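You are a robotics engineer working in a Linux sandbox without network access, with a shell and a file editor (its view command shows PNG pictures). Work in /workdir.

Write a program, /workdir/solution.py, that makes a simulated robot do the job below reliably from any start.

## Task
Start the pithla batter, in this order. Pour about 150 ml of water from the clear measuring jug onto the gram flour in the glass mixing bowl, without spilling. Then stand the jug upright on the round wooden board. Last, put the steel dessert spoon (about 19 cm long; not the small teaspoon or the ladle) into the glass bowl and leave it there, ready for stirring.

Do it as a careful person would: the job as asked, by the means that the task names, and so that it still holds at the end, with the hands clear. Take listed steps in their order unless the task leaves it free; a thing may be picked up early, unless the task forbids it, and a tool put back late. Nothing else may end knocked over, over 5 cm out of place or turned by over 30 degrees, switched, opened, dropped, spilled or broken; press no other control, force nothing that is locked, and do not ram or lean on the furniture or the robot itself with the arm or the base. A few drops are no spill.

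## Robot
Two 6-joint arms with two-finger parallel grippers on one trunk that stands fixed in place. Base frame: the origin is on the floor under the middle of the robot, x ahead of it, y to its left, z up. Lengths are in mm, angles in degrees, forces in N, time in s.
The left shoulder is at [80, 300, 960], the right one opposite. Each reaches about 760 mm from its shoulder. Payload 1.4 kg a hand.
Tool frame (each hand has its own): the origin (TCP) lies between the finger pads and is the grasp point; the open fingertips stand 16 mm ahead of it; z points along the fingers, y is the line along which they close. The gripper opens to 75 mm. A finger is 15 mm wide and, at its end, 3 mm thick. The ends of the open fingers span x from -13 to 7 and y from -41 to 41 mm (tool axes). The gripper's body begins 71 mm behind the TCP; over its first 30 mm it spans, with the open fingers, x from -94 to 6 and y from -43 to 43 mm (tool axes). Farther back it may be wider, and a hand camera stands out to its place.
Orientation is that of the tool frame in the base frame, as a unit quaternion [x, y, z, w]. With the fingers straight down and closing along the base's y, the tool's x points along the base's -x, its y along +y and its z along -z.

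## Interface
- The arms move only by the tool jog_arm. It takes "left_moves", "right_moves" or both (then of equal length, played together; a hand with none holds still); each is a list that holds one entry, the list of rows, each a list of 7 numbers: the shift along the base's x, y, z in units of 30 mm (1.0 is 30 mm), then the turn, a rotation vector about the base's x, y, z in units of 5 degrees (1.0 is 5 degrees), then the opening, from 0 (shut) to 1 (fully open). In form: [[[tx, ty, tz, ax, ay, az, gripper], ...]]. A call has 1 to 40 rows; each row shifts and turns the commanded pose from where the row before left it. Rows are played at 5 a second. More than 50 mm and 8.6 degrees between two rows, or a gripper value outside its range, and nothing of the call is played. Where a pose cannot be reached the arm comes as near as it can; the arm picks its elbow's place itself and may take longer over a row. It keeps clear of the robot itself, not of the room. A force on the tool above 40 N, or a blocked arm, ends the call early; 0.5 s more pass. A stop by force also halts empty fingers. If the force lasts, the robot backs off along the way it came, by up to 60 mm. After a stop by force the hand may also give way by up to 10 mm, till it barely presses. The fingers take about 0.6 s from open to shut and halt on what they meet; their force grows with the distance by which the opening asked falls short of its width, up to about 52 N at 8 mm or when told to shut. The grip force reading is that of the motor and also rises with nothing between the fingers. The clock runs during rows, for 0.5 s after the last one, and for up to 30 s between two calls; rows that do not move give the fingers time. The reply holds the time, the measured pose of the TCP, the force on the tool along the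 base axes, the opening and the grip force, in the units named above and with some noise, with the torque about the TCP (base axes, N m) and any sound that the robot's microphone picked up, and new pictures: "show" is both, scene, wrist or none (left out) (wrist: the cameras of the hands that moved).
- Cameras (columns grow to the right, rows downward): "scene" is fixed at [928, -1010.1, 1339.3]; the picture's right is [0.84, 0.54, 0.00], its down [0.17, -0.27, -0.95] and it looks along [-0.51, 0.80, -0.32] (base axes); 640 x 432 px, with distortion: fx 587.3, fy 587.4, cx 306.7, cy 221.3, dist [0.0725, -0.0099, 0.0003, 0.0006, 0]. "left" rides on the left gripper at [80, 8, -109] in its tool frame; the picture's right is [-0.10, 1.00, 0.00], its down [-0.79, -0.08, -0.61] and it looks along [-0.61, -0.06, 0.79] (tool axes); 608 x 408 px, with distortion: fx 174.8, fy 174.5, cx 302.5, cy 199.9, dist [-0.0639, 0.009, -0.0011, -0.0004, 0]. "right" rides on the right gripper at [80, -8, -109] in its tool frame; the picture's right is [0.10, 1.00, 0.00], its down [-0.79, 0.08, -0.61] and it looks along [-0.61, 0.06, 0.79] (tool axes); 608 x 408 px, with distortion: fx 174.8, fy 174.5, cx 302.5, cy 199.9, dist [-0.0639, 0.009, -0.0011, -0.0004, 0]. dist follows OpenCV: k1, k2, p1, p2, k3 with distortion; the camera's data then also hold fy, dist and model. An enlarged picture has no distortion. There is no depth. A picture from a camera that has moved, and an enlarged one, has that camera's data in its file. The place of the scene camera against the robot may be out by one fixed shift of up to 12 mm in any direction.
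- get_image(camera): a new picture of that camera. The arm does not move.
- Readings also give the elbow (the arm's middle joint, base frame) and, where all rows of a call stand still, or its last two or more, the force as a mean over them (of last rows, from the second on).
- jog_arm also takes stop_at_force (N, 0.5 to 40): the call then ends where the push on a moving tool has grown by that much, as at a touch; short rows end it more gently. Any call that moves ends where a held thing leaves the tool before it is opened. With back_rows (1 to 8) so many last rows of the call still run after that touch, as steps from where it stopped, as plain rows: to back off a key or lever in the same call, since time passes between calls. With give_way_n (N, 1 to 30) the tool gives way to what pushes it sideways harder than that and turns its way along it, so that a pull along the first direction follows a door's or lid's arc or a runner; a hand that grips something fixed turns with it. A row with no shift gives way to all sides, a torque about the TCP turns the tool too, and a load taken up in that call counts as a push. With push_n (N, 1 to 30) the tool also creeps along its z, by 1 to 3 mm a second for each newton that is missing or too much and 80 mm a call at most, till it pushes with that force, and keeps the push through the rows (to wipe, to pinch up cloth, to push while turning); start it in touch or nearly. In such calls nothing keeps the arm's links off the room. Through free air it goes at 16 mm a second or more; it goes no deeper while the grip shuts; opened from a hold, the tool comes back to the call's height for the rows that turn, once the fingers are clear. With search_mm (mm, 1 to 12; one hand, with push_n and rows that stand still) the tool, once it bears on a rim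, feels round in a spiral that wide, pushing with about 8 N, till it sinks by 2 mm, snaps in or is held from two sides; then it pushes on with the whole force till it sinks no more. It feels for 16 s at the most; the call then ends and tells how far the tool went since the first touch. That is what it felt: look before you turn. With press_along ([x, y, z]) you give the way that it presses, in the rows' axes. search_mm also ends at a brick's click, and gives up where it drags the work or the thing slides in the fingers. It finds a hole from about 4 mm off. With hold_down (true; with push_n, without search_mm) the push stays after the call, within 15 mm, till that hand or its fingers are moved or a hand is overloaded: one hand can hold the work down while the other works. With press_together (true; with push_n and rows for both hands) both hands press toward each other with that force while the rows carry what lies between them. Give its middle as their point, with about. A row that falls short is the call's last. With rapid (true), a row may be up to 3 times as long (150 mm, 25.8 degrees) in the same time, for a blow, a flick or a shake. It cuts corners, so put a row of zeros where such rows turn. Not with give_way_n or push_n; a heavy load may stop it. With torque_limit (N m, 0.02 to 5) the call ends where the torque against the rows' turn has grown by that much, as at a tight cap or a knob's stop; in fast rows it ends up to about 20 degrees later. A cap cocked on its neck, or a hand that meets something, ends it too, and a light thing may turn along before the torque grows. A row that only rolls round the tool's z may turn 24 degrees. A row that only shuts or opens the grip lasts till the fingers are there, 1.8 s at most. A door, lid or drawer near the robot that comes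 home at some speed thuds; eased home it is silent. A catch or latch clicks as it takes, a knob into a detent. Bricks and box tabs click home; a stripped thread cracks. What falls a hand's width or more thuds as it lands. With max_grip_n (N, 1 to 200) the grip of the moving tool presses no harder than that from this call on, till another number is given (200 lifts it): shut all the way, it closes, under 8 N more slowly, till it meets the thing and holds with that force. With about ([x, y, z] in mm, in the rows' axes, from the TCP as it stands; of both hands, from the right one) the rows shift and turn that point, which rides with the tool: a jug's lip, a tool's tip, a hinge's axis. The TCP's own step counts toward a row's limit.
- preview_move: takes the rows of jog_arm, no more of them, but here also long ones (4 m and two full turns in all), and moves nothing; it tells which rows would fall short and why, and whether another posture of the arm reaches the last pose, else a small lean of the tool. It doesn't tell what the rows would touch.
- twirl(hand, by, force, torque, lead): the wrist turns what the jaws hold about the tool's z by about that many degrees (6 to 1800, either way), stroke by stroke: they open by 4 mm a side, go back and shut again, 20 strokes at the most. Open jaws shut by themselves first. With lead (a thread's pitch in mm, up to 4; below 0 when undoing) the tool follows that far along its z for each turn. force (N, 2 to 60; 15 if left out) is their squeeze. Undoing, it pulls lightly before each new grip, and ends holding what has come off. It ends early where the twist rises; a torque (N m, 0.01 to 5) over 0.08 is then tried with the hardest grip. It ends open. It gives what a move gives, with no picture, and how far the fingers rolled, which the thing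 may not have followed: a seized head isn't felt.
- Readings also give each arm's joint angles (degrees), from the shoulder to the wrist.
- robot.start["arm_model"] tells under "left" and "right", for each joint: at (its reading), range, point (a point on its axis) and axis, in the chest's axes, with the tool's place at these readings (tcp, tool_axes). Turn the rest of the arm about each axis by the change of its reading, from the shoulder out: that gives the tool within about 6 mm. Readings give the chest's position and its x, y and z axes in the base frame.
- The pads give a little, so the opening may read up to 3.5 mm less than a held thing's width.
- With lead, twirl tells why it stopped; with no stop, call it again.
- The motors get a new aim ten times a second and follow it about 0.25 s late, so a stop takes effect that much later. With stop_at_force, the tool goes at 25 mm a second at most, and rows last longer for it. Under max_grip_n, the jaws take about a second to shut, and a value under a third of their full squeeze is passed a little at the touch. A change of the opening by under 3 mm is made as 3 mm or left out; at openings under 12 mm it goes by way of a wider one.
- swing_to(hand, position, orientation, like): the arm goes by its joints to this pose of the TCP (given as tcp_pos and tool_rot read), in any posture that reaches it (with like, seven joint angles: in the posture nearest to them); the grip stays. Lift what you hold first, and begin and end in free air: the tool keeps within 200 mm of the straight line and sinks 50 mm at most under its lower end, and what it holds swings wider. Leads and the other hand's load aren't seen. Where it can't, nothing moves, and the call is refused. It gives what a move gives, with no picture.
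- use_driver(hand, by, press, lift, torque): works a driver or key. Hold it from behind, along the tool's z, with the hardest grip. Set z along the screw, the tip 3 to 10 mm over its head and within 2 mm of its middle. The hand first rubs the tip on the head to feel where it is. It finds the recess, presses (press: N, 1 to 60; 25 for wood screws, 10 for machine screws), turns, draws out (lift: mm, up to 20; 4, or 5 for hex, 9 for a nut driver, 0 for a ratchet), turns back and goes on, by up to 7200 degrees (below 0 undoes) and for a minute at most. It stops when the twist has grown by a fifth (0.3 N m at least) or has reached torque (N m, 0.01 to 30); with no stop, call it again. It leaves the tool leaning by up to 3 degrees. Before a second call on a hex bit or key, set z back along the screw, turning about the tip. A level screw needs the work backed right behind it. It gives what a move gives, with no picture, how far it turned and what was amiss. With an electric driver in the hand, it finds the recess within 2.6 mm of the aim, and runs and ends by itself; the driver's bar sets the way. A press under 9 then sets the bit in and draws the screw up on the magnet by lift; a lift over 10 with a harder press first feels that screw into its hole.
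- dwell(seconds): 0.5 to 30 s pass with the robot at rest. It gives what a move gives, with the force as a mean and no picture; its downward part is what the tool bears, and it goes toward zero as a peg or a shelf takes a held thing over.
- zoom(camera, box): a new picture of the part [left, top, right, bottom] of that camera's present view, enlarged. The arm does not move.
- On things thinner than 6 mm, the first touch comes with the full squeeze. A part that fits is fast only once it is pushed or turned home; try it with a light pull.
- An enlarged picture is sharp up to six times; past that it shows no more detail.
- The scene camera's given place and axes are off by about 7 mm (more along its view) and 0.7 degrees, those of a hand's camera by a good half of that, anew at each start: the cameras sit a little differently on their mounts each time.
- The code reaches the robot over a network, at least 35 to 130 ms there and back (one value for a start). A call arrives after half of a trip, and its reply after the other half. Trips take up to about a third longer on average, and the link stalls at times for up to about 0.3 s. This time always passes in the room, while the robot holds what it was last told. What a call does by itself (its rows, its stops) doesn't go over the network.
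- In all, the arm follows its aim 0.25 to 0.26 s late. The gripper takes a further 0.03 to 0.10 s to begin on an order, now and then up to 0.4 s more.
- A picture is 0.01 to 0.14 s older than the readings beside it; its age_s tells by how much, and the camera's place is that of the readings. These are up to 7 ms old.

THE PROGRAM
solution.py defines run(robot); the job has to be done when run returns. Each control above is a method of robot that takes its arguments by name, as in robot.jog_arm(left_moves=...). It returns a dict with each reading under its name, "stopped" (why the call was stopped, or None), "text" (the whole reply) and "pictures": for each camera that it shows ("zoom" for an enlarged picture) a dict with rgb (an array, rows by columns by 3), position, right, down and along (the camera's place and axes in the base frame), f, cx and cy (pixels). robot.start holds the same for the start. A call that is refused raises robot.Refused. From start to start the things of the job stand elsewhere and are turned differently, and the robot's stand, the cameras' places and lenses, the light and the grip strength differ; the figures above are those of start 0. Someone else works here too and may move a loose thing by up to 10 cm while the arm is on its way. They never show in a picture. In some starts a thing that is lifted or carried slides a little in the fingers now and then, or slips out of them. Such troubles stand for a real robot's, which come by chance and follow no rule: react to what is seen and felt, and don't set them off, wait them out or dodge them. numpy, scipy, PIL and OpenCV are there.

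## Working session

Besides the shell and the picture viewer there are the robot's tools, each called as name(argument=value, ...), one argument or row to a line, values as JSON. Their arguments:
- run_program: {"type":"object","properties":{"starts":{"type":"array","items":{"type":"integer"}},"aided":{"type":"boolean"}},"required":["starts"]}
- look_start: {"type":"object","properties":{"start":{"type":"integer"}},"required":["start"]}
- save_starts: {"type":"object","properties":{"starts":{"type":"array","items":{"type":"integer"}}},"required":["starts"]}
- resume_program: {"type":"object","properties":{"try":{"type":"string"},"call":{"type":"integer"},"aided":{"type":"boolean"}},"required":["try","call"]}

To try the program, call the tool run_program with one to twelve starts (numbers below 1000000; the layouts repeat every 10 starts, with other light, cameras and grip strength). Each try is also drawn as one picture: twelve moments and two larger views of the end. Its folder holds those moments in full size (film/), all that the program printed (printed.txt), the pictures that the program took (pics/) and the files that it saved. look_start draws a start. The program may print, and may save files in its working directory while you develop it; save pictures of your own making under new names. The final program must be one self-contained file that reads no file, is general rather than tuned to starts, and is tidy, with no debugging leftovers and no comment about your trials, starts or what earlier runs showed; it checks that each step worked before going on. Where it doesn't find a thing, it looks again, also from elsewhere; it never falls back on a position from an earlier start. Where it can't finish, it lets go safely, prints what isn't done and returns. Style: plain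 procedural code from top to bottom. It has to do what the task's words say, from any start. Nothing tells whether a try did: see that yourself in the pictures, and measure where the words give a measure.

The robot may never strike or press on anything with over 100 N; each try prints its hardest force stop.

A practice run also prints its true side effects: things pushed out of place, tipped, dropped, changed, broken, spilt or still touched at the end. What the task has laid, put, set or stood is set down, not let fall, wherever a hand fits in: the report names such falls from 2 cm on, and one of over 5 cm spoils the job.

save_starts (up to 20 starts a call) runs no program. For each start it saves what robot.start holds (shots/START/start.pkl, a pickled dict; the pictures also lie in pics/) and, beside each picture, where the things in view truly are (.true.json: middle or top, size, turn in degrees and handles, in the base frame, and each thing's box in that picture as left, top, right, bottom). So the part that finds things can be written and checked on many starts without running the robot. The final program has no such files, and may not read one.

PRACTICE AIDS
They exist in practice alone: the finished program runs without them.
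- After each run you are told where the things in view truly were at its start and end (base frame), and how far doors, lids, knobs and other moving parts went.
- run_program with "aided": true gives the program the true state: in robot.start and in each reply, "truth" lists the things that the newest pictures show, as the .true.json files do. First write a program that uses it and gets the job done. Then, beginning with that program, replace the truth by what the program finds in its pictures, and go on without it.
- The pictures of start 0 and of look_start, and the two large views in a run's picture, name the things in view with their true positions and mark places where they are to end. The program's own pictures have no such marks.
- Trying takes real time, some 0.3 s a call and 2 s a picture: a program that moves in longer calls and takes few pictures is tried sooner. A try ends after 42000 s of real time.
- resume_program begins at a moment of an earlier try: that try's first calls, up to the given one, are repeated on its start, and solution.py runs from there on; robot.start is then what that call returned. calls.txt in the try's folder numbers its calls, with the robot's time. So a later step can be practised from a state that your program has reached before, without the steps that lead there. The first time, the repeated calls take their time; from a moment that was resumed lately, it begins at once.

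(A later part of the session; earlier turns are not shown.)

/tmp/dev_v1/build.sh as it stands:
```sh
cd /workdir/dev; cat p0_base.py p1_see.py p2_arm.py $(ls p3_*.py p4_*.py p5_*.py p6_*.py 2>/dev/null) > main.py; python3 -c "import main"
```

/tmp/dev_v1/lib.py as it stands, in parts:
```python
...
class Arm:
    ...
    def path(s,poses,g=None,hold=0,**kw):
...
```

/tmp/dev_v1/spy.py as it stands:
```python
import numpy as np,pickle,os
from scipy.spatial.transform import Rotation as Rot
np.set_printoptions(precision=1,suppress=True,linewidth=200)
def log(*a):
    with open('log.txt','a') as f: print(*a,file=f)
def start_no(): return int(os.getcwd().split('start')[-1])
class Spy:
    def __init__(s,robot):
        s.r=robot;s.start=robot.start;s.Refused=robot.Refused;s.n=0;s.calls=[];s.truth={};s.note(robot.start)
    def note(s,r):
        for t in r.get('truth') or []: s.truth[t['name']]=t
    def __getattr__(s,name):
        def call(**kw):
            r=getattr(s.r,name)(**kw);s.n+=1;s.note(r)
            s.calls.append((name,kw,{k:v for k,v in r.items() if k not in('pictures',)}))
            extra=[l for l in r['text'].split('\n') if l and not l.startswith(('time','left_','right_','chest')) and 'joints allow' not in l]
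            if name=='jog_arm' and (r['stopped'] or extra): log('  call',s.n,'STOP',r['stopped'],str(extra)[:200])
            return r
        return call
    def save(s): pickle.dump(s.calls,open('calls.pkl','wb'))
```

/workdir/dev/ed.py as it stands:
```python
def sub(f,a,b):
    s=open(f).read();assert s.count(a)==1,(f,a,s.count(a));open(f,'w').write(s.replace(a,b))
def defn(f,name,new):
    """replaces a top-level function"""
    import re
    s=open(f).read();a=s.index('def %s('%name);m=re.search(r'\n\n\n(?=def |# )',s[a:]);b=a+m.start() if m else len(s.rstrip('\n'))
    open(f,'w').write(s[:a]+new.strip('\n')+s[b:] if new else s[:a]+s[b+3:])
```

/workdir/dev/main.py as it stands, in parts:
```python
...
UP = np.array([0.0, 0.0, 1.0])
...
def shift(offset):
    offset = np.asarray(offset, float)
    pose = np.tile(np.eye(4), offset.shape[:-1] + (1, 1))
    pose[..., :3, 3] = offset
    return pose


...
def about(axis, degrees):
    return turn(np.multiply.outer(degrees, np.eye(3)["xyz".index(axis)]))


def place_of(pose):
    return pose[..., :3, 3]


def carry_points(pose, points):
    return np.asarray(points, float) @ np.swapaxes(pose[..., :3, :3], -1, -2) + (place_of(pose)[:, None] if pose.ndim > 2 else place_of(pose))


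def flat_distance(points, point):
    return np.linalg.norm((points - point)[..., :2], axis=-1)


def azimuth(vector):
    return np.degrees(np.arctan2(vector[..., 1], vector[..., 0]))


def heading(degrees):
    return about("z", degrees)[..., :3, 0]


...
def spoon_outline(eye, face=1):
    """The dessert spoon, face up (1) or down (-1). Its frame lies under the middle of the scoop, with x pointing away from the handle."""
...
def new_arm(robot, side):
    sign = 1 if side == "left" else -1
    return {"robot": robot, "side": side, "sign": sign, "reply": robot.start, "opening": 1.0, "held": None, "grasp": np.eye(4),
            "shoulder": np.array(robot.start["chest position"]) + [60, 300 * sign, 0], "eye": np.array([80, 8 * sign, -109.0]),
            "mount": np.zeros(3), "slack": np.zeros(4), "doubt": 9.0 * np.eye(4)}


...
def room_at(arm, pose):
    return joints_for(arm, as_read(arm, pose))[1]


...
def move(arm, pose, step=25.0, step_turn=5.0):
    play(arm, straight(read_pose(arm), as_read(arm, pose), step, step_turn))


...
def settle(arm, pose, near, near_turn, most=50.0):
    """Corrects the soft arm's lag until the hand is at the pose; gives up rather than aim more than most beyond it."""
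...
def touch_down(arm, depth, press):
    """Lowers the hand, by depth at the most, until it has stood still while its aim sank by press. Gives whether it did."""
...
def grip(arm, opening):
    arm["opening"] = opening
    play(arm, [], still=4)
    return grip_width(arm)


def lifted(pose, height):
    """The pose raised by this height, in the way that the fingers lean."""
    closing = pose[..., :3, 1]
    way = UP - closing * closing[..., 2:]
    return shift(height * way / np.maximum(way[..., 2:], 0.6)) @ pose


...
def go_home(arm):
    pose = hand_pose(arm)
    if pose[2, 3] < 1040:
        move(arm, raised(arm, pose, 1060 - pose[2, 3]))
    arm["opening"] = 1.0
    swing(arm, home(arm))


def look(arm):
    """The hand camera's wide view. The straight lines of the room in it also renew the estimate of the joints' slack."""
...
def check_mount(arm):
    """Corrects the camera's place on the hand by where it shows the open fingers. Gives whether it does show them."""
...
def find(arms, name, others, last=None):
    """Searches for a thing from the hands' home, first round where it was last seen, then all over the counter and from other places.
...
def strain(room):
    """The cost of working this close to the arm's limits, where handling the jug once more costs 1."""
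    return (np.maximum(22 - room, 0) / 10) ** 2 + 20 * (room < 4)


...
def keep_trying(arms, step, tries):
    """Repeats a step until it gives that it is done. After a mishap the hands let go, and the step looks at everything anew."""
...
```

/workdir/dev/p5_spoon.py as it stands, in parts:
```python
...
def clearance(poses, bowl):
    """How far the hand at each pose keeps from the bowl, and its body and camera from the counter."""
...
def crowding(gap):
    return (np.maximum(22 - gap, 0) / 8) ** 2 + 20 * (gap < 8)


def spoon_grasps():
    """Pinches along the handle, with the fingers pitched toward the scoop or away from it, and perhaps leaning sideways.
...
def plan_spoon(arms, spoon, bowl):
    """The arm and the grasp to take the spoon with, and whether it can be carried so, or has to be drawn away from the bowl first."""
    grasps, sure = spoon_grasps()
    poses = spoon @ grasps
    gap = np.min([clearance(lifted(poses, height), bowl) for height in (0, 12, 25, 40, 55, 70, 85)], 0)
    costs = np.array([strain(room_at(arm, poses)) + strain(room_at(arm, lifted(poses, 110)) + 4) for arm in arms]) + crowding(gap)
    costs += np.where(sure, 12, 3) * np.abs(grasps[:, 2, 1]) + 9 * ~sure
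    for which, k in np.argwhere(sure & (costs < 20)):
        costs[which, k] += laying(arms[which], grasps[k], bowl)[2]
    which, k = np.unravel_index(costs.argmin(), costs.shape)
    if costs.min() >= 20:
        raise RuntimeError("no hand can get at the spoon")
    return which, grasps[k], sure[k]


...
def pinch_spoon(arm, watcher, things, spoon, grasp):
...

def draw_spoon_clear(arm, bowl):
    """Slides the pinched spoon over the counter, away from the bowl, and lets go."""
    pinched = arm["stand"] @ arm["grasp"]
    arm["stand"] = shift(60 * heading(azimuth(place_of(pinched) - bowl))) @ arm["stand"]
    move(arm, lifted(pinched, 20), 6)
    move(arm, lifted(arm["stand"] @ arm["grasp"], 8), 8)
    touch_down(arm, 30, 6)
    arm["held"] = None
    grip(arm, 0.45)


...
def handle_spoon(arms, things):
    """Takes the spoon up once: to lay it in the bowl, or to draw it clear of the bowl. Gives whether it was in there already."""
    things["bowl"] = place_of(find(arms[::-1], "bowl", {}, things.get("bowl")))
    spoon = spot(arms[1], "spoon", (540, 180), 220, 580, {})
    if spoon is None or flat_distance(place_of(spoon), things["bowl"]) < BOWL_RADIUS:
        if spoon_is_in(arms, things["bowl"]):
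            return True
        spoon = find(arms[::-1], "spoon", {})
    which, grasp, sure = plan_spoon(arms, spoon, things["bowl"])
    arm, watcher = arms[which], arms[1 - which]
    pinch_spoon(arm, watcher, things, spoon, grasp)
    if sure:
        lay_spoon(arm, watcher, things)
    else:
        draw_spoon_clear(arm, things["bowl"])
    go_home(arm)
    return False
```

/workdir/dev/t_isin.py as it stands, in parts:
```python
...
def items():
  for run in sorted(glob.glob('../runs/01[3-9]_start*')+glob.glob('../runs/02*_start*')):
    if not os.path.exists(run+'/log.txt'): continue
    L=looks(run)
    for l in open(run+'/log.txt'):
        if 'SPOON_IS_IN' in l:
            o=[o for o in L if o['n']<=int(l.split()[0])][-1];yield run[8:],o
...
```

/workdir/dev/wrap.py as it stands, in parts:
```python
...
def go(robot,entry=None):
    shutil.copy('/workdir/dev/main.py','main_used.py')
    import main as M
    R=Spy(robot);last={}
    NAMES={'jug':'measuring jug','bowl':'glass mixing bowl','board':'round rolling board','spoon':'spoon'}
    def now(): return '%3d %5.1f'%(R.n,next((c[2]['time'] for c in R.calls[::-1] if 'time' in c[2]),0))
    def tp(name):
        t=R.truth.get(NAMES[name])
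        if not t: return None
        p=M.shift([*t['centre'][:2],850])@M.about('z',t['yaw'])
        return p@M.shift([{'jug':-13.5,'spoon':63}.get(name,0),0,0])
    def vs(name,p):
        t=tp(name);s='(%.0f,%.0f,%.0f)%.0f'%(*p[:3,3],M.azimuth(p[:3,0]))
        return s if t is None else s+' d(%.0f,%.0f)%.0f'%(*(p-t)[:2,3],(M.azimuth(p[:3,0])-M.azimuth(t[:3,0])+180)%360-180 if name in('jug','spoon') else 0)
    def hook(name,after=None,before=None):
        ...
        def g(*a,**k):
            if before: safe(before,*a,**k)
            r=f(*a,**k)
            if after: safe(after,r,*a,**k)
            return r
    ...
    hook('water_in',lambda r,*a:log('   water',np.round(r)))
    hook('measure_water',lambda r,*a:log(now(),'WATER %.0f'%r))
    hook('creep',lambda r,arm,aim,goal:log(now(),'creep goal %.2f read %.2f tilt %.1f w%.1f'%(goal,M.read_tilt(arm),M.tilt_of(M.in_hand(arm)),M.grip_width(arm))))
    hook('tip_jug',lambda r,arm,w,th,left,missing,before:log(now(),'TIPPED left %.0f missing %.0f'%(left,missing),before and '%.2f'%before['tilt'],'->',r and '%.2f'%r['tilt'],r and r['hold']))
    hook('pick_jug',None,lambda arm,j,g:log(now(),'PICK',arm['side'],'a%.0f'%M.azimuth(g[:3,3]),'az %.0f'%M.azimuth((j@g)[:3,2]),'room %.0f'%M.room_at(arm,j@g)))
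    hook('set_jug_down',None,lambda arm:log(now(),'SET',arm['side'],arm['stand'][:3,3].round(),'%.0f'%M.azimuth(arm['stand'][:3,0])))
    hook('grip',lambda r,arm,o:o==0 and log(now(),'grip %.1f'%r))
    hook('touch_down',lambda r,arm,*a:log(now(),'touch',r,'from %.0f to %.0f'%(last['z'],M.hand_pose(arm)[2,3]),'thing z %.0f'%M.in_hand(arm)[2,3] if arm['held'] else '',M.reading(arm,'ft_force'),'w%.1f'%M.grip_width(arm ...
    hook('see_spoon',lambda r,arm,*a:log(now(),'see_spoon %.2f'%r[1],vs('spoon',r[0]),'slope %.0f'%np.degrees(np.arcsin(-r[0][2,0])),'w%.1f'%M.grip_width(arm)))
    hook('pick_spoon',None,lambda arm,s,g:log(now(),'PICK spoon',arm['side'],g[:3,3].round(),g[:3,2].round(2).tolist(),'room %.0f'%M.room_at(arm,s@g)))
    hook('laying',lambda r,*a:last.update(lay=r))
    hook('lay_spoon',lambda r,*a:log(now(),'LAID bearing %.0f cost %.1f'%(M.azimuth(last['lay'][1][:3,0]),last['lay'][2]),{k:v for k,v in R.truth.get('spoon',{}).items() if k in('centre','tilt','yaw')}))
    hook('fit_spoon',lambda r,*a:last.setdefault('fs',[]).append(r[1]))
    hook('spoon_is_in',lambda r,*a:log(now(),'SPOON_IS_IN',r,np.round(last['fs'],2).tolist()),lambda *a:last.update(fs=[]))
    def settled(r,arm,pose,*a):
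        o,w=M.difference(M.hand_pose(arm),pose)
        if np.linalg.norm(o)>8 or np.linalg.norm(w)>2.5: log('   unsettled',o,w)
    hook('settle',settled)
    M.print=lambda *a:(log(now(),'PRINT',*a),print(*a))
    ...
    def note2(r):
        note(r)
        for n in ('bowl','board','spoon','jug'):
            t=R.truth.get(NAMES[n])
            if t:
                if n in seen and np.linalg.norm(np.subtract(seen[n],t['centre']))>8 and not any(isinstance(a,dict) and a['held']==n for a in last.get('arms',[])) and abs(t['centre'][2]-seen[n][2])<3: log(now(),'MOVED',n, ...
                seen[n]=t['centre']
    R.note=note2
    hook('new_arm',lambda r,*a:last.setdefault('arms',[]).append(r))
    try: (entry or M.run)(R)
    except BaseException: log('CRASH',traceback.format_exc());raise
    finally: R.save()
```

```bash
cd /workdir/dev && cat > /tmp/e4.py <<'E'
import sys; sys.path.insert(0,'/workdir/dev')
from ed import *
defn('p5_spoon.py','draw_spoon_clear','''
def draw_spoon(arm, bowl):
    """Slides the pinched spoon over the counter, away from the bowl if it is near that or else toward the robot, and lets go."""
    pinched = arm["stand"] @ arm["grasp"]
    way = place_of(pinched) - bowl if flat_distance(place_of(pinched), bowl) < 190 else arm["shoulder"] - place_of(pinched)
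    arm["stand"] = shift(60 * heading(azimuth(way))) @ arm["stand"]
    move(arm, lifted(pinched, 20), 6)
    move(arm, lifted(arm["stand"] @ arm["grasp"], 8), 8)
    touch_down(arm, 30, 6)
    arm["held"] = None
    grip(arm, 0.45)
''')
sub('p5_spoon.py','draw_spoon_clear(arm','draw_spoon(arm')
sub('p5_spoon.py','or has to be drawn away from the bowl first','or has to be drawn to a better place')
sub('p5_spoon.py','or to draw it clear of the bowl','or to draw it to a better place')
s=open('wrap.py').read()
a=s.index("    hook('see_spoon'");b=s.index("    hook('laying'")
s=s[:a]+'''    hook('see_spoon',lambda r,arm,*a:log(now(),'see_spoon %.2f'%max(last['fs']),vs('spoon',r)),lambda *a:last.update(fs=[]))
    hook('pinch_spoon',None,lambda arm,w,th,s,g:log(now(),'PICK spoon',arm['side'],'a%.0f lean%.0f'%(g[0,3],np.degrees(np.arcsin(g[2,1]))),g[:3,2].round(2).tolist(),'room %.0f'%M.room_at(arm,s@g),'clear %.0f'%min(M.clearance(M.lifted((s@g)[None],h),th['bowl'])[0] for h in range(0,90,10))))
    hook('draw_spoon',lambda r,*a:log(now(),'DREW',{k:v for k,v in R.truth.get('spoon',{}).items() if k in('centre','tilt','yaw')}))
'''+s[b:]
s=s.replace("    hook('new_arm'","    hook('check_mount',lambda r,arm:log(now(),'mount',arm['side'],r,arm['mount']))\n    hook('new_arm'")
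open('wrap.py','w').write(s)
E
python3 /tmp/e4.py && sh build.sh && cat > x_near.py <<'E'
"""experiment: put the spoon somewhere awkward, then do the spoon's part"""
import numpy as np
from spy import *
def entry(robot):
    import main as M
    from main import shift,about,heading,azimuth,place_of,flat_distance,UP
    arms=[M.new_arm(robot,'right'),M.new_arm(robot,'left')];things={};n=start_no()
    for arm in arms: M.keep_trying(arms,lambda:M.check_mount(arm),2)
    def setup():
        things['bowl']=b=place_of(M.find(arms[::-1],'bowl',{}));sp=M.find(arms[::-1],'spoon',{});mid=sp@shift([-63,0,0])
        kind=n//10%3;out=[]
        G,sure=M.spoon_grasps()
        if kind==2: T=[shift([90,20,0])@sp]
        else:
            az=azimuth(place_of(mid)-b);yaw=azimuth(sp[:3,0]);T=[]
            for da in ((0,-20,20) if kind else (20,0,-20)):
                tang=min([az+da+90,az+da-90],key=lambda a:abs((a-yaw+180)%360-180));dy=np.clip((tang-yaw+180)%360-180,-45,45)
                for d in range(100,200,3):
                    t=shift(b*[1,1,0]+d*heading(az+da)+sp[2,3]*UP)@about('z',yaw+dy)@shift([63,0,0])
                    if flat_distance(M.carry_points(t,M.spoon_outline(None)[:,0]),b).min()>(104 if kind else 112): T.append(t);break
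        for t in T:
            ok=[]
            for w,arm in enumerate(arms):
                c=0
                for s in (sp,t):
                    P=s@G;gap=np.min([M.clearance(M.lifted(P,h),b) for h in (0,12,25,40,55,70,85)],0)
                    c=c+M.strain(M.room_at(arm,P))+M.strain(M.room_at(arm,M.lifted(P,110))+4)+M.crowding(gap)
                ok.append(c+3*abs(G[:,2,1]))
            ok=np.array(ok)
            if ok.min()<12: break
        else: log('no setup',ok.min());return True
        w,k=np.unravel_index(ok.argmin(),ok.shape);arm=arms[w];log('SETUP kind',kind,'to',place_of(t@shift([-63,0,0])),azimuth(t[:3,0]))
        M.pinch_spoon(arm,arms[1-w],things,sp,G[k])
        M.move(arm,M.lifted(arm['stand']@G[k],20),6);arm['stand']=t
        M.move(arm,M.lifted(t@G[k],8),8,3);M.settle(arm,M.lifted(t@G[k],8),4,2,30);M.touch_down(arm,30,6);arm['held']=None;M.grip(arm,0.45);M.go_home(arm)
        return True
    M.keep_trying(arms,setup,3);M.look(arms[1]);log('SETUP DONE',{k:v for k,v in robot.truth['spoon'].items() if k in('centre','tilt','yaw')},robot.truth['glass mixing bowl']['centre'])
    M.print('RESULT',M.keep_trying(arms,lambda:M.handle_spoon(arms,things),6))
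E
cat > ../solution.py <<'E'
import sys; sys.path.insert(0,'/workdir/dev')
import wrap,x_near
def run(robot): wrap.go(robot,x_near.entry)
E
```

```text
(no output)
```

run_program(
  starts=[4,14,8,18,11,21],
  aided=true,
)

```text
start 4: the program ran to its end; ended at 162 s after 158 calls; force stops 0; side effects: none; picture: runs/015_start4/film.png
truly, at the start (base frame, mm): measuring jug middle [436.0, -158.0, 922.0], turned -175.0 degrees; glass mixing bowl middle [455.0, 92.0, 890.0], turned 152.0 degrees; round rolling board middle [461.0, -502.0, 861.0], turned -175.0 degrees; spoon middle [407.0, 274.0, 859.0], turned -1.0 degrees; big burner knob middle [606.0, -440.0, 906.0], turned to 0.0 degrees (shut 0.0, open 170.0); teaspoon middle [678.0, 185.0, 857.0], turned 88.0 degrees; spice box lid middle [695.0, 380.0, 857.0], turned -90.0 degrees; pot cupboard drawer middle [620.0, -140.0, 726.0], slid to 0.0 (shut 0.0, open 575.0); ladle middle [650.0, -30.0, 894.0], turned -86.0 degrees; kitchen scale tare button middle [632.0, 571.0, 869.0], slid to -0.0 (shut 0.0, open 2.0); chopped onion bowl middle [750.0, 170.0, 868.0], turned -90.0 degrees; top brown cabinet drawer middle [621.0, 600.0, 728.0], slid to 0.0 (shut 0.0, open 575.0); chopped green chilli bowl middle [745.0, 75.0, 868.0], turned -90.0 degrees; big burner pan support middle [795.0, -440.0, 964.0], turned -90.0 degrees; steel kadai pan middle [795.0, -440.0, 1036.0], turned -65.0 degrees
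truly, at the end (base frame, mm): measuring jug middle [436.0, -158.0, 922.0], turned -175.0 degrees; glass mixing bowl middle [455.0, 92.0, 890.0], turned 152.0 degrees; round rolling board middle [461.0, -502.0, 861.0], turned -175.0 degrees; spoon middle [425.0, 76.0, 907.0], turned 28.0 degrees; big burner knob middle [606.0, -440.0, 906.0], turned to 0.0 degrees (shut 0.0, open 170.0)
truly, parts that move: big burner knob turns from 0 (shut) to 170 (open) degrees: 0 at the start, 0 to 0 on the way, 0 at the end; pot cupboard drawer slides from 0 (shut) to 575 (open) mm: 0 at the start, 0 to 0 on the way, 0 at the end; kitchen scale tare button slides from 0 (shut) to 2 (open) mm: -0 at the start, -0 to -0 on the way, -0 at the end; top brown cabinet drawer slides from 0 (shut) to 575 (open) mm: 0 at the start, 0 to 0 on the way, 0 at the end
Trying again, because the fingers did not close on the spoon's handle.
Trying again, because the fingers did not close on the spoon's handle.
Trying again, because the fingers did not close on the spoon's handle.
RESULT True

start 14: the program ran to its end; ended at 160 s after 156 calls; force stops 0; side effects: none; picture: runs/015_start14/film.png
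truly, at the start (base frame, mm): measuring jug middle [436.0, -158.0, 922.0], turned -175.0 degrees; glass mixing bowl middle [455.0, 92.0, 890.0], turned 152.0 degrees; round rolling board middle [461.0, -502.0, 861.0], turned -175.0 degrees; spoon middle [407.0, 274.0, 859.0], turned -1.0 degrees; big burner knob middle [606.0, -440.0, 906.0], turned to 0.0 degrees (shut 0.0, open 170.0); spice box lid middle [695.0, 380.0, 857.0], turned -90.0 degrees; pot cupboard drawer middle [620.0, -140.0, 726.0], slid to 0.0 (shut 0.0, open 575.0); ladle middle [650.0, -30.0, 894.0], turned -86.0 degrees; kitchen scale tare button middle [632.0, 571.0, 869.0], slid to -0.0 (shut 0.0, open 2.0); chopped onion bowl middle [750.0, 170.0, 868.0], turned -90.0 degrees; top brown cabinet drawer middle [621.0, 600.0, 728.0], slid to 0.0 (shut 0.0, open 575.0); chopped green chilli bowl middle [745.0, 75.0, 868.0], turned -90.0 degrees; big burner pan support middle [795.0, -440.0, 964.0], turned -90.0 degrees; steel kadai pan middle [795.0, -440.0, 1036.0], turned -65.0 degrees
truly, at the end (base frame, mm): measuring jug middle [436.0, -158.0, 922.0], turned -175.0 degrees; glass mixing bowl middle [455.0, 92.0, 890.0], turned 152.0 degrees; round rolling board middle [461.0, -502.0, 861.0], turned -175.0 degrees; spoon middle [422.0, 76.0, 908.0], turned 30.0 degrees; big burner knob middle [606.0, -440.0, 906.0], turned to 0.0 degrees (shut 0.0, open 170.0)
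truly, parts that move: big burner knob turns from 0 (shut) to 170 (open) degrees: 0 at the start, 0 to 0 on the way, 0 at the end; pot cupboard drawer slides from 0 (shut) to 575 (open) mm: 0 at the start, 0 to 0 on the way, 0 at the end; kitchen scale tare button slides from 0 (shut) to 2 (open) mm: -0 at the start, -0 to -0 on the way, -0 at the end; top brown cabinet drawer slides from 0 (shut) to 575 (open) mm: 0 at the start, 0 to 0 on the way, 0 at the end
Trying again, because the fingers did not close on the spoon's handle.
Trying again, because the fingers did not close on the spoon's handle.
Trying again, because the fingers did not close on the spoon's handle.
RESULT True

start 8: the program ran to its end; ended at 243 s after 236 calls; force stops 0; side effects: none; picture: runs/015_start8/film.png
truly, at the start (base frame, mm): measuring jug middle [524.0, -254.0, 922.0], turned -8.0 degrees; glass mixing bowl middle [493.0, -66.0, 890.0], turned 4.0 degrees; round rolling board middle [550.0, -539.0, 861.0], turned -22.0 degrees; spoon middle [490.0, 102.0, 859.0], turned 24.0 degrees; kitchen scale tare button middle [682.0, 477.0, 869.0], slid to -0.0 (shut 0.0, open 2.0); spice box lid middle [745.0, 286.0, 857.0], turned -90.0 degrees; teaspoon middle [728.0, 91.0, 857.0], turned 88.0 degrees; big burner knob middle [656.0, -490.0, 906.0], turned to 0.0 degrees (shut 0.0, open 170.0); top brown cabinet drawer middle [671.0, 550.0, 728.0], slid to 0.0 (shut 0.0, open 575.0); pot cupboard drawer middle [670.0, -190.0, 726.0], slid to 0.0 (shut 0.0, open 575.0); ladle middle [700.0, -124.0, 894.0], turned -86.0 degrees; kitchen scale middle [765.0, 536.0, 859.0], turned -87.0 degrees
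truly, at the end (base frame, mm): measuring jug middle [524.0, -254.0, 922.0], turned -8.0 degrees; glass mixing bowl middle [494.0, -65.0, 890.0], turned 6.0 degrees; round rolling board middle [550.0, -539.0, 861.0], turned -22.0 degrees; spoon middle [459.0, -77.0, 908.0], turned 31.0 degrees
truly, parts that move: kitchen scale tare button slides from 0 (shut) to 2 (open) mm: -0 at the start, -0 to -0 on the way, -0 at the end; big burner knob turns from 0 (shut) to 170 (open) degrees: 0 at the start, 0 to 0 on the way, 0 at the end; top brown cabinet drawer slides from 0 (shut) to 575 (open) mm: 0 at the start, 0 to 0 on the way, 0 at the end; pot cupboard drawer slides from 0 (shut) to 575 (open) mm: 0 at the start, 0 to 0 on the way, 0 at the end
Trying again, because the fingers did not close on the spoon's handle.
Trying again, because the fingers did not close on the spoon's handle.
Trying again, because the fingers did not close on the spoon's handle.
Trying again, because the spoon was not found.
RESULT True

start 18: the program ran to its end; ended at 252 s after 239 calls; force stops 0; side effects: none; picture: runs/015_start18/film.png
truly, at the start (base frame, mm): measuring jug middle [524.0, -254.0, 922.0], turned -8.0 degrees; glass mixing bowl middle [493.0, -66.0, 890.0], turned 4.0 degrees; round rolling board middle [550.0, -539.0, 861.0], turned -22.0 degrees; spoon middle [490.0, 102.0, 859.0], turned 24.0 degrees; kitchen scale tare button middle [682.0, 477.0, 869.0], slid to -0.0 (shut 0.0, open 2.0); spice box lid middle [745.0, 286.0, 857.0], turned -90.0 degrees; teaspoon middle [728.0, 91.0, 857.0], turned 88.0 degrees; big burner knob middle [656.0, -490.0, 906.0], turned to 0.0 degrees (shut 0.0, open 170.0); top brown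 cabinet drawer middle [671.0, 550.0, 728.0], slid to 0.0 (shut 0.0, open 575.0); pot cupboard drawer middle [670.0, -190.0, 726.0], slid to 0.0 (shut 0.0, open 575.0); ladle middle [700.0, -124.0, 894.0], turned -86.0 degrees; kitchen scale middle [765.0, 536.0, 859.0], turned -87.0 degrees
truly, at the end (base frame, mm): measuring jug middle [524.0, -254.0, 922.0], turned -8.0 degrees; glass mixing bowl middle [493.0, -66.0, 890.0], turned 4.0 degrees; round rolling board middle [550.0, -539.0, 861.0], turned -22.0 degrees; spoon middle [490.0, -101.0, 907.0], turned 89.0 degrees
truly, parts that move: kitchen scale tare button slides from 0 (shut) to 2 (open) mm: -0 at the start, -0 to -0 on the way, -0 at the end; big burner knob turns from 0 (shut) to 170 (open) degrees: 0 at the start, 0 to 0 on the way, 0 at the end; top brown cabinet drawer slides from 0 (shut) to 575 (open) mm: 0 at the start, 0 to 0 on the way, 0 at the end; pot cupboard drawer slides from 0 (shut) to 575 (open) mm: 0 at the start, 0 to 0 on the way, 0 at the end
Trying again, because the fingers did not close on the spoon's handle.
Trying again, because the fingers did not close on the spoon's handle.
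Trying again, because the fingers did not close on the spoon's handle.
Trying again, because the spoon slipped out of the fingers.
Trying again, because the spoon was not where it was expected.
Trying again, because the spoon slipped out of the fingers.
RESULT True

start 11: the program ran to its end; ended at 256 s after 245 calls; force stops 1, the hardest at 40 N; side effects: none; picture: runs/015_start11/film.png
truly, at the start (base frame, mm): measuring jug middle [582.0, -15.0, 922.0], turned -76.0 degrees; glass mixing bowl middle [570.0, 201.0, 890.0], turned -8.0 degrees; round rolling board middle [602.0, -325.0, 861.0], turned -130.0 degrees; spoon middle [586.0, 401.0, 859.0], turned -46.0 degrees; teaspoon middle [775.0, 315.0, 857.0], turned 88.0 degrees; big burner knob middle [756.0, -440.0, 906.0], turned to 0.0 degrees (shut 0.0, open 170.0); pot cupboard drawer middle [770.0, -140.0, 726.0], slid to 0.0 (shut 0.0, open 575.0); spice box lid middle [792.0, 510.0, 857.0], turned -90.0 degrees
truly, at the end (base frame, mm): measuring jug middle [582.0, -15.0, 922.0], turned -76.0 degrees; glass mixing bowl middle [570.0, 201.0, 890.0], turned -8.0 degrees; round rolling board middle [602.0, -325.0, 861.0], turned -130.0 degrees; spoon middle [587.0, 308.0, 859.0], turned 1.0 degrees; teaspoon middle [775.0, 315.0, 857.0], turned 88.0 degrees; chopped onion bowl middle [847.0, 300.0, 868.0], turned -90.0 degrees; spice box lid middle [792.0, 510.0, 857.0], turned -90.0 degrees; chopped green chilli bowl middle [842.0, 205.0, 868.0], turned -90.0 degrees; ladle middle [747.0, 100.0, 894.0], turned -86.0 degrees; chopped coriander bowl middle [852.0, 110.0, 868.0], turned -90.0 degrees; top brown cabinet drawer middle [771.0, 600.0, 728.0],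 slid to 0.0 (shut 0.0, open 575.0); kitchen scale tare button middle [729.0, 701.0, 869.0], slid to -0.0 (shut 0.0, open 2.0)
truly, parts that move: big burner knob turns from 0 (shut) to 170 (open) degrees: 0 at the start, 0 to 0 on the way, 0 at the end; pot cupboard drawer slides from 0 (shut) to 575 (open) mm: 0 at the start, 0 to 0 on the way, 0 at the end; top brown cabinet drawer slides from 0 (shut) to 575 (open) mm: 0 at the start, 0 to 0 on the way, 0 at the end; kitchen scale tare button slides from 0 (shut) to 2 (open) mm: -0 at the start, -0 to -0 on the way, -0 at the end; second brown cabinet drawer slides from 0 (shut) to 575 (open) mm: 0 at the start, 0 to 0 on the way, 0 at the end
Trying again, because the fingers did not close on the spoon's handle.
Trying again, because the fingers did not close on the spoon's handle.
Trying again, because the fingers did not close on the spoon's handle.
Trying again, because the left arm was stopped: stopped in row 1 (left hand): the force on the tool passed its limit at 40 N (the readings are from after the stop); the commanded pose is now the measured one.
Trying again, because the fingers did not close on the spoon's handle.
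Trying again, because the fingers did not close on the spoon's handle.
RESULT False

start 21: the program ran to its end; ended at 173 s after 163 calls; force stops 0; side effects: none; picture: runs/015_start21/film.png
truly, at the start (base frame, mm): measuring jug middle [582.0, -15.0, 922.0], turned -77.0 degrees; glass mixing bowl middle [570.0, 201.0, 890.0], turned -8.0 degrees; round rolling board middle [602.0, -325.0, 861.0], turned -130.0 degrees; spoon middle [586.0, 401.0, 859.0], turned -46.0 degrees; teaspoon middle [775.0, 315.0, 857.0], turned 88.0 degrees; big burner knob middle [756.0, -440.0, 906.0], turned to 0.0 degrees (shut 0.0, open 170.0); pot cupboard drawer middle [770.0, -140.0, 726.0], slid to 0.0 (shut 0.0, open 575.0); spice box lid middle [792.0, 510.0, 857.0], turned -90.0 degrees; ladle middle [747.0, 100.0, 894.0], turned -86.0 degrees
truly, at the end (base frame, mm): measuring jug middle [582.0, -15.0, 922.0], turned -77.0 degrees; glass mixing bowl middle [570.0, 201.0, 890.0], turned -8.0 degrees; round rolling board middle [602.0, -325.0, 861.0], turned -130.0 degrees; spoon middle [560.0, 232.0, 908.0], turned -76.0 degrees
truly, parts that move: big burner knob turns from 0 (shut) to 170 (open) degrees: 0 at the start, 0 to 0 on the way, 0 at the end; pot cupboard drawer slides from 0 (shut) to 575 (open) mm: 0 at the start, 0 to 0 on the way, 0 at the end; top brown cabinet drawer slides from 0 (shut) to 575 (open) mm: 0 at the start, 0 to 0 on the way, 0 at the end; kitchen scale tare button slides from 0 (shut) to 2 (open) mm: -0 at the start, -0 to -0 on the way, -0 at the end; second brown cabinet drawer slides from 0 (shut) to 575 (open) mm: 0 at the start, 0 to 0 on the way, 0 at the end
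Trying again, because the fingers did not close on the spoon's handle.
Trying again, because the fingers did not close on the spoon's handle.
Trying again, because the fingers did not close on the spoon's handle.
RESULT True
```

```bash
cd /workdir && for s in 4 8 18 11 21; do echo == $s; grep -vE "spot . bowl|see_spoon|unsettled" runs/015_start$s/log.txt | sed 's/Trying again, because//; s/the fingers did not close on the spoon.s handle/NOCLOSE/' | awk '!/spoon .* None/ || !seen++' | cut -c1-125 | head -42; done
```

```text
== 4
  call 2 STOP None ['right hand out of reach, approached as far as the arm can: row 8 (row 8: joint 4 at its end (1 is at the
  call 5 STOP None ['left hand out of reach, approached as far as the arm can: row 8 (row 8: joint 4 at its end (1 is at the 
  8  12.1 mount right True [-3.   4.1  0.1]
 10  13.2 mount left True [-1.3  3.9 -3.6]
 14  16.7 spot l spoon 0.93 0.89 (469,267,857)-1 d(-1,-6)-0
SETUP kind 0 to [383.7 188.8 857.1] 34.3298028014183
 14  16.7 PICK spoon left a-140 lean-12 [0.42, -0.19, -0.89] room 34 clear 50
 33  33.8 touch True from 887 to 871  [-3.2  0.4 11.6] w33.1
 35  36.2 grip 0.0
 35  36.2 PRINT  NOCLOSE.
 42  44.3 spot l spoon 0.86 0.89 (471,266,855)1 d(1,-7)-0
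SETUP kind 0 to [384.9 188.  855.4] 33.905731912852055
 42  44.3 PICK spoon left a-140 lean-12 [0.42, -0.19, -0.89] room 33 clear 49
 61  61.2 touch True from 887 to 871  [-1.9  1.8 12.3] w33.1
 63  63.5 grip 0.0
 63  63.5 PRINT  NOCLOSE.
 70  71.5 spot l spoon 0.86 0.90 (471,267,857)2 d(-1,-6)-0
SETUP kind 0 to [384.6 188.3 857.3] 33.98711425671143
 70  71.5 PICK spoon left a-140 lean-12 [0.42, -0.19, -0.89] room 33 clear 51
 89  88.3 touch True from 887 to 871  [-3.9  2.  12. ] w33.4
 91  90.7 grip 0.0
 91  90.7 PRINT  NOCLOSE.
SETUP DONE {'centre': [411.0, 273.0, 859.0], 'yaw': 1.0, 'tilt': 1} [455.0, 92.0, 890.0]
 99  98.7 spot l spoon 0.93 0.90 (472,268,859)1 d(-2,-5)-0
 99  98.7 PICK spoon left a-64 lean0 [0.57, 0.0, -0.82] room 40 clear 36
118 116.1 touch True from 885 to 869  [-4.  -0.3 11.1] w33.4
120 118.5 grip 5.7
143 142.8 touch True from 930 to 905 thing z 854 [ 5.6 -2.7  9.4] w1.5
146 147.6 LAID bearing 30 cost 0.2 {'centre': [426.0, 80.0, 909.0], 'yaw': 20.0, 'tilt': 87}
  call 147 STOP None ['left hand out of reach, approached as far as the arm can: row 8 (row 8: joint 4 at its end (1 is at th
154 154.6 spot l spoon 0.36 0.40 0.25 0.43 0.25 0.22 None
158 161.8 SPOON_IS_IN True [0.45, 0.34, 0.44, 0.47, 0.3, 0.31, 0.39, 0.27]
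158 161.8 PRINT RESULT True
== 8
  call 2 STOP None ['right hand out of reach, approached as far as the arm can: row 8 (row 8: joint 4 at its end (1 is at the
  call 5 STOP None ['left hand out of reach, approached as far as the arm can: row 8 (row 8: joint 4 at its end (1 is at the 
  8  12.1 mount right True [-3.2 -4.7  0.8]
 10  13.2 mount left True [-2.2 -1.7 -0.5]
 14  16.4 spot l spoon 0.88 0.87 (551,123,855)22 d(3,-4)-2
SETUP kind 0 to [452.2  46.6 854.8] 21.176079162499658
 14  16.4 PICK spoon left a-140 lean-12 [0.42, -0.19, -0.89] room 49 clear 46
 33  34.7 touch True from 889 to 873  [-0.4 -0.6 10.5] w34.1
 35  37.1 grip 0.0
 35  37.1 PRINT  NOCLOSE.
 42  46.5 spot l spoon 0.86 0.90 (550,123,855)22 d(3,-4)-2
SETUP kind 0 to [450.7  48.1 854.8] 20.400408693175088
 42  46.5 PICK spoon left a-140 lean-12 [0.42, -0.19, -0.89] room 49 clear 44
 61  64.4 touch True from 888 to 872  [0.  0.6 9.8] w33.5
 63  66.8 grip 0.0
 63  66.8 PRINT  NOCLOSE.
 70  75.9 spot l spoon 0.84 0.89 (552,124,855)22 d(3,-4)-2
SETUP kind 0 to [451.9  48.7 855.5] 19.844793862104247
 70  75.9 PICK spoon left a-140 lean-12 [0.42, -0.19, -0.89] room 49 clear 43
 89  93.8 touch True from 890 to 874  [ 1.4 -0.9  7.9] w33.8
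 91  96.2 grip 0.0
 91  96.2 PRINT  NOCLOSE.
SETUP DONE {'centre': [491.0, 102.0, 859.0], 'yaw': 24.0, 'tilt': 0} [493.0, -66.0, 890.0]
 99 105.5 spot l spoon 0.87 0.89 (550,125,856)23 d(2,-3)-1
 99 105.5 PICK spoon left a-82 lean0 [0.57, 0.0, -0.82] room 42 clear 22
117 123.5 touch True from 880 to 866  [ 0.1 -2.2  5.3] w34.4
119 126.1 grip 6.8
143 151.2 touch True from 953 to 924 thing z 858 [ 4.9 -3.8  4.9] w7.1
146 156.1 LAID bearing 30 cost 1.4 {'centre': [459.0, -77.0, 908.0], 'yaw': 31.0, 'tilt': 34}
154 162.7 spot l spoon 0.37 0.26 0.25 0.38 0.24 0.31 None
158 169.8 SPOON_IS_IN False [0.22, 0.36, 0.39, 0.31, 0.27, 0.38, 0.4, 0.36]
226 234.0 PRINT  the spoon was not found.
236 243.3 SPOON_IS_IN True [0.22, 0.25, 0.28, 0.36, 0.33, 0.26, 0.44, 0.36]
236 243.3 PRINT RESULT True
== 18
  call 2 STOP None ['right hand out of reach, approached as far as the arm can: row 8 (row 8: joint 4 at its end (1 is at the
  call 5 STOP None ['left hand out of reach, approached as far as the arm can: row 8 (row 8: joint 4 at its end (1 is at the 
  8  12.1 mount right True [-2.4  1.3  3.7]
 10  13.1 mount left True [ 1.1 -1.4 -7.2]
 14  16.0 spot l spoon 0.90 0.87 (551,124,855)22 d(3,-3)-2
SETUP kind 1 to [493.1  47.1 855.2] 0.5799074854206516
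 14  16.0 PICK spoon left a-140 lean-12 [0.57, -0.17, -0.8] room 51 clear 26
 33  33.2 touch True from 888 to 872  [-1.5 -1.2  8.6] w33.8
 35  35.6 grip 0.0
 35  35.6 PRINT  NOCLOSE.
 42  44.4 spot l spoon 0.88 0.88 (551,124,855)23 d(2,-3)-1
SETUP kind 1 to [493.1  46.6 855.3] 0.2217099373745519
 42  44.4 PICK spoon left a-140 lean-12 [0.57, -0.17, -0.8] room 51 clear 26
 62  62.4 touch True from 890 to 873  [-1.1  0.5  8.5] w34.0
 64  64.8 grip 0.0
 64  64.8 PRINT  NOCLOSE.
 71  73.4 spot l spoon 0.89 0.89 (552,123,855)24 d(3,-4)-1
SETUP kind 1 to [493.7  46.8 855.2] -0.4023165579022674
 71  73.4 PICK spoon left a-140 lean-12 [0.57, -0.17, -0.8] room 50 clear 26
 90  90.7 touch True from 888 to 872  [ 0.1 -0.8  8.4] w34.0
 92  93.5 grip 0.0
 92  93.5 PRINT  NOCLOSE.
SETUP DONE {'centre': [492.0, 101.0, 859.0], 'yaw': 26.0, 'tilt': 8} [493.0, -66.0, 890.0]
100 102.3 spot l spoon 0.90 0.86 (552,125,855)25 d(3,-3)-1
100 102.3 PICK spoon left a-82 lean0 [0.57, 0.0, -0.82] room 39 clear 16
120 121.1 touch True from 885 to 868  [-1.3 -1.   7.3] w33.6
122 123.4 grip 7.1
  call 124 STOP stopped in row 4 (left hand): the held thing left the tool; the commanded pose is now the measured one ['stop
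124 127.2 PRINT  the spoon slipped out of the fingers.
131 135.0 spot l spoon 0.90 0.88 (531,120,854)10 d(5,-3)-1
131 135.0 PICK spoon left a-82 lean0 [0.57, 0.0, -0.82] room 47 clear 31
138 142.5 MOVED spoon [468.0, 109.0, 859.0] [539.0, 86.0, 859.0]
140 144.2 PRINT  the spoon was not where it was expected.
147 152.1 spot l spoon 0.88 0.83 (607,98,852)14 d(7,-5)-2
147 152.1 PICK spoon left a-82 lean-12 [0.57, -0.17, -0.8] room 39 clear 15
166 169.9 touch True from 890 to 874  [ 0.5 -0.2  6.4] w33.8
168 172.3 grip 7.1
  call 170 STOP stopped in row 5 (left hand): the held thing left the tool; the commanded pose is now the measured one ['stop
170 176.4 PRINT  the spoon slipped out of the fingers.
177 184.0 spot l spoon 0.90 0.82 (562,104,852)4 d(6,-4)-1
177 184.0 PICK spoon right a-82 lean0 [0.57, 0.0, -0.82] room 24 clear 14
203 207.1 touch True from 880 to 872  [1.1 1.5 6. ] w33.8
== 11
  call 2 STOP None ['right hand out of reach, approached as far as the arm can: row 8 (row 8: joint 4 at its end (1 is at the
  call 5 STOP None ['left hand out of reach, approached as far as the arm can: row 8 (row 8: joint 4 at its end (1 is at the 
  8  12.5 mount right True [-3.6  3.6 -8.1]
 10  13.6 mount left True [ 0.2 -1.1 -1.8]
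 14  16.8 spot l spoon 0.86 0.90 (632,356,856)-45 d(2,0)1
SETUP kind 1 to [579.8 314.7 855.8] -4.921592128206071
 14  16.8 PICK spoon left a-140 lean0 [0.71, 0.0, -0.71] room 29 clear 8
 33  36.2 touch True from 883 to 867  [0.2 2.  5.7] w33.9
 35  38.6 grip 11.3
 49  54.2 touch True from 882 to 865 thing z 855 [-0.2  0.   2.8] w11.3
SETUP DONE {'centre': [586.0, 313.0, 859.0], 'yaw': -6.0, 'tilt': 4} [570.0, 201.0, 890.0]
 57  63.3 spot l spoon 0.61 0.73 (653,309,855)-5 d(4,3)1
 57  63.3 PICK spoon left a-140 lean-12 [0.57, -0.17, -0.8] room 45 clear 17
 76  81.9 touch True from 886 to 870  [-0.1  0.7  6.7] w33.1
 78  84.3 grip 0.0
 78  84.3 PRINT  NOCLOSE.
 87  92.6 spot l spoon 0.70 0.67 0.40 0.28 0.34 0.28 None
 91  98.8 SPOON_IS_IN False [0.36, 0.35, 0.21, 0.34, 0.37, 0.33, 0.33, 0.15]
 93  99.8 spot l spoon 0.79 0.76 (653,307,856)-4 d(3,2)-1
 93  99.8 PICK spoon left a-140 lean-36 [0.42, -0.53, -0.73] room 37 clear 25
114 120.4 touch True from 889 to 874  [2.9 2.5 7. ] w33.1
116 122.8 grip 0.0
116 122.8 PRINT  NOCLOSE.
123 131.9 spot l spoon 0.66 0.77 (654,306,855)-4 d(4,1)-1
123 131.9 PICK spoon left a-140 lean-36 [0.42, -0.53, -0.73] room 36 clear 25
146 153.7 touch True from 894 to 874  [-0.5  0.8  5. ] w33.5
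148 156.2 grip 0.0
148 156.2 PRINT  NOCLOSE.
155 165.3 spot l spoon 0.61 0.75 (661,305,850)-4 d(11,0)-1
155 165.3 PICK spoon left a-140 lean-36 [0.42, -0.53, -0.73] room 35 clear 24
179 187.9 touch True from 892 to 874  [-0.3  1.6  6.4] w33.5
  call 181 STOP stopped in row 1 (left hand): the force on the tool passed its limit at 40 N (the readings are from after the
181 189.6 PRINT  the left arm was stopped: stopped in row 1 (left hand): the force on the tool passed its limit at 40 N (the 
  call 182 STOP None ['stops so far: 1, the hardest at 40 N']
  call 183 STOP None ['stops so far: 1, the hardest at 40 N']
  call 184 STOP None ['stops so far: 1, the hardest at 40 N']
  call 185 STOP None ['stops so far: 1, the hardest at 40 N']
  call 187 STOP None ['stops so far: 1, the hardest at 40 N']
  call 191 STOP None ['stops so far: 1, the hardest at 40 N']
  call 192 STOP None ['stops so far: 1, the hardest at 40 N']
  call 194 STOP None ['stops so far: 1, the hardest at 40 N']
194 204.5 SPOON_IS_IN False [0.35, 0.34, 0.31, 0.34, 0.33, 0.27, 0.3, 0.26]
== 21
  call 2 STOP None ['right hand out of reach, approached as far as the arm can: row 8 (row 8: joint 4 at its end (1 is at the
  call 5 STOP None ['left hand out of reach, approached as far as the arm can: row 8 (row 8: joint 4 at its end (1 is at the 
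  8  12.1 mount right True [ 4.5 -0.2 -3.4]
 10  13.2 mount left True [ 3.5  3.4 -3.7]
 14  16.3 spot l spoon 0.83 0.88 (634,358,856)-44 d(5,2)2
SETUP kind 2 to [679.5 421.8 855.3] -44.44022119173643
 14  16.3 PICK spoon left a-140 lean24 [0.42, 0.37, -0.83] room 43 clear 41
 35  35.5 touch True from 886 to 872  [-0.6 -0.3  7. ] w33.5
 37  37.9 grip 0.0
 37  37.9 PRINT  NOCLOSE.
 44  47.1 spot l spoon 0.76 0.88 (631,355,857)-46 d(4,2)0
SETUP kind 2 to [677.3 420.3 857. ] -45.55663979405336
 44  47.1 PICK spoon left a-140 lean12 [0.42, 0.19, -0.89] room 43 clear 43
 62  64.1 touch True from 886 to 872  [1.5 0.3 7.2] w33.5
 64  66.5 grip 0.0
 64  66.5 PRINT  NOCLOSE.
 71  75.3 spot l spoon 0.75 0.90 (631,355,856)-46 d(3,1)0
SETUP kind 2 to [676.7 419.9 856.1] -45.666348191820724
 71  75.3 PICK spoon left a-140 lean12 [0.42, 0.19, -0.89] room 43 clear 43
 90  93.2 touch True from 885 to 872  [-0.9 -0.8  7.2] w34.1
 92  95.7 grip 0.0
 92  95.7 PRINT  NOCLOSE.
SETUP DONE {'centre': [584.0, 399.0, 859.0], 'yaw': -46.0, 'tilt': 17} [570.0, 201.0, 890.0]
100 104.9 spot l spoon 0.76 0.90 (633,356,856)-46 d(5,3)0
100 104.9 PICK spoon left a-64 lean0 [0.57, 0.0, -0.82] room 31 clear 28
123 127.1 touch True from 883 to 869  [1.2 0.8 6.2] w34.1
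125 129.7 grip 5.9
148 154.1 touch True from 929 to 914 thing z 865 [ 7.8 -2.3  3.5] w5.9
151 159.7 LAID bearing -75 cost 0.3 {'centre': [560.0, 232.0, 908.0], 'yaw': -76.0, 'tilt': 34}
159 166.8 spot l spoon 0.43 0.41 0.31 0.31 0.31 0.31 None
163 172.7 SPOON_IS_IN True [0.4, 0.46, 0.46, 0.39, 0.38, 0.38, 0.4, 0.44]
163 172.7 PRINT RESULT True
```

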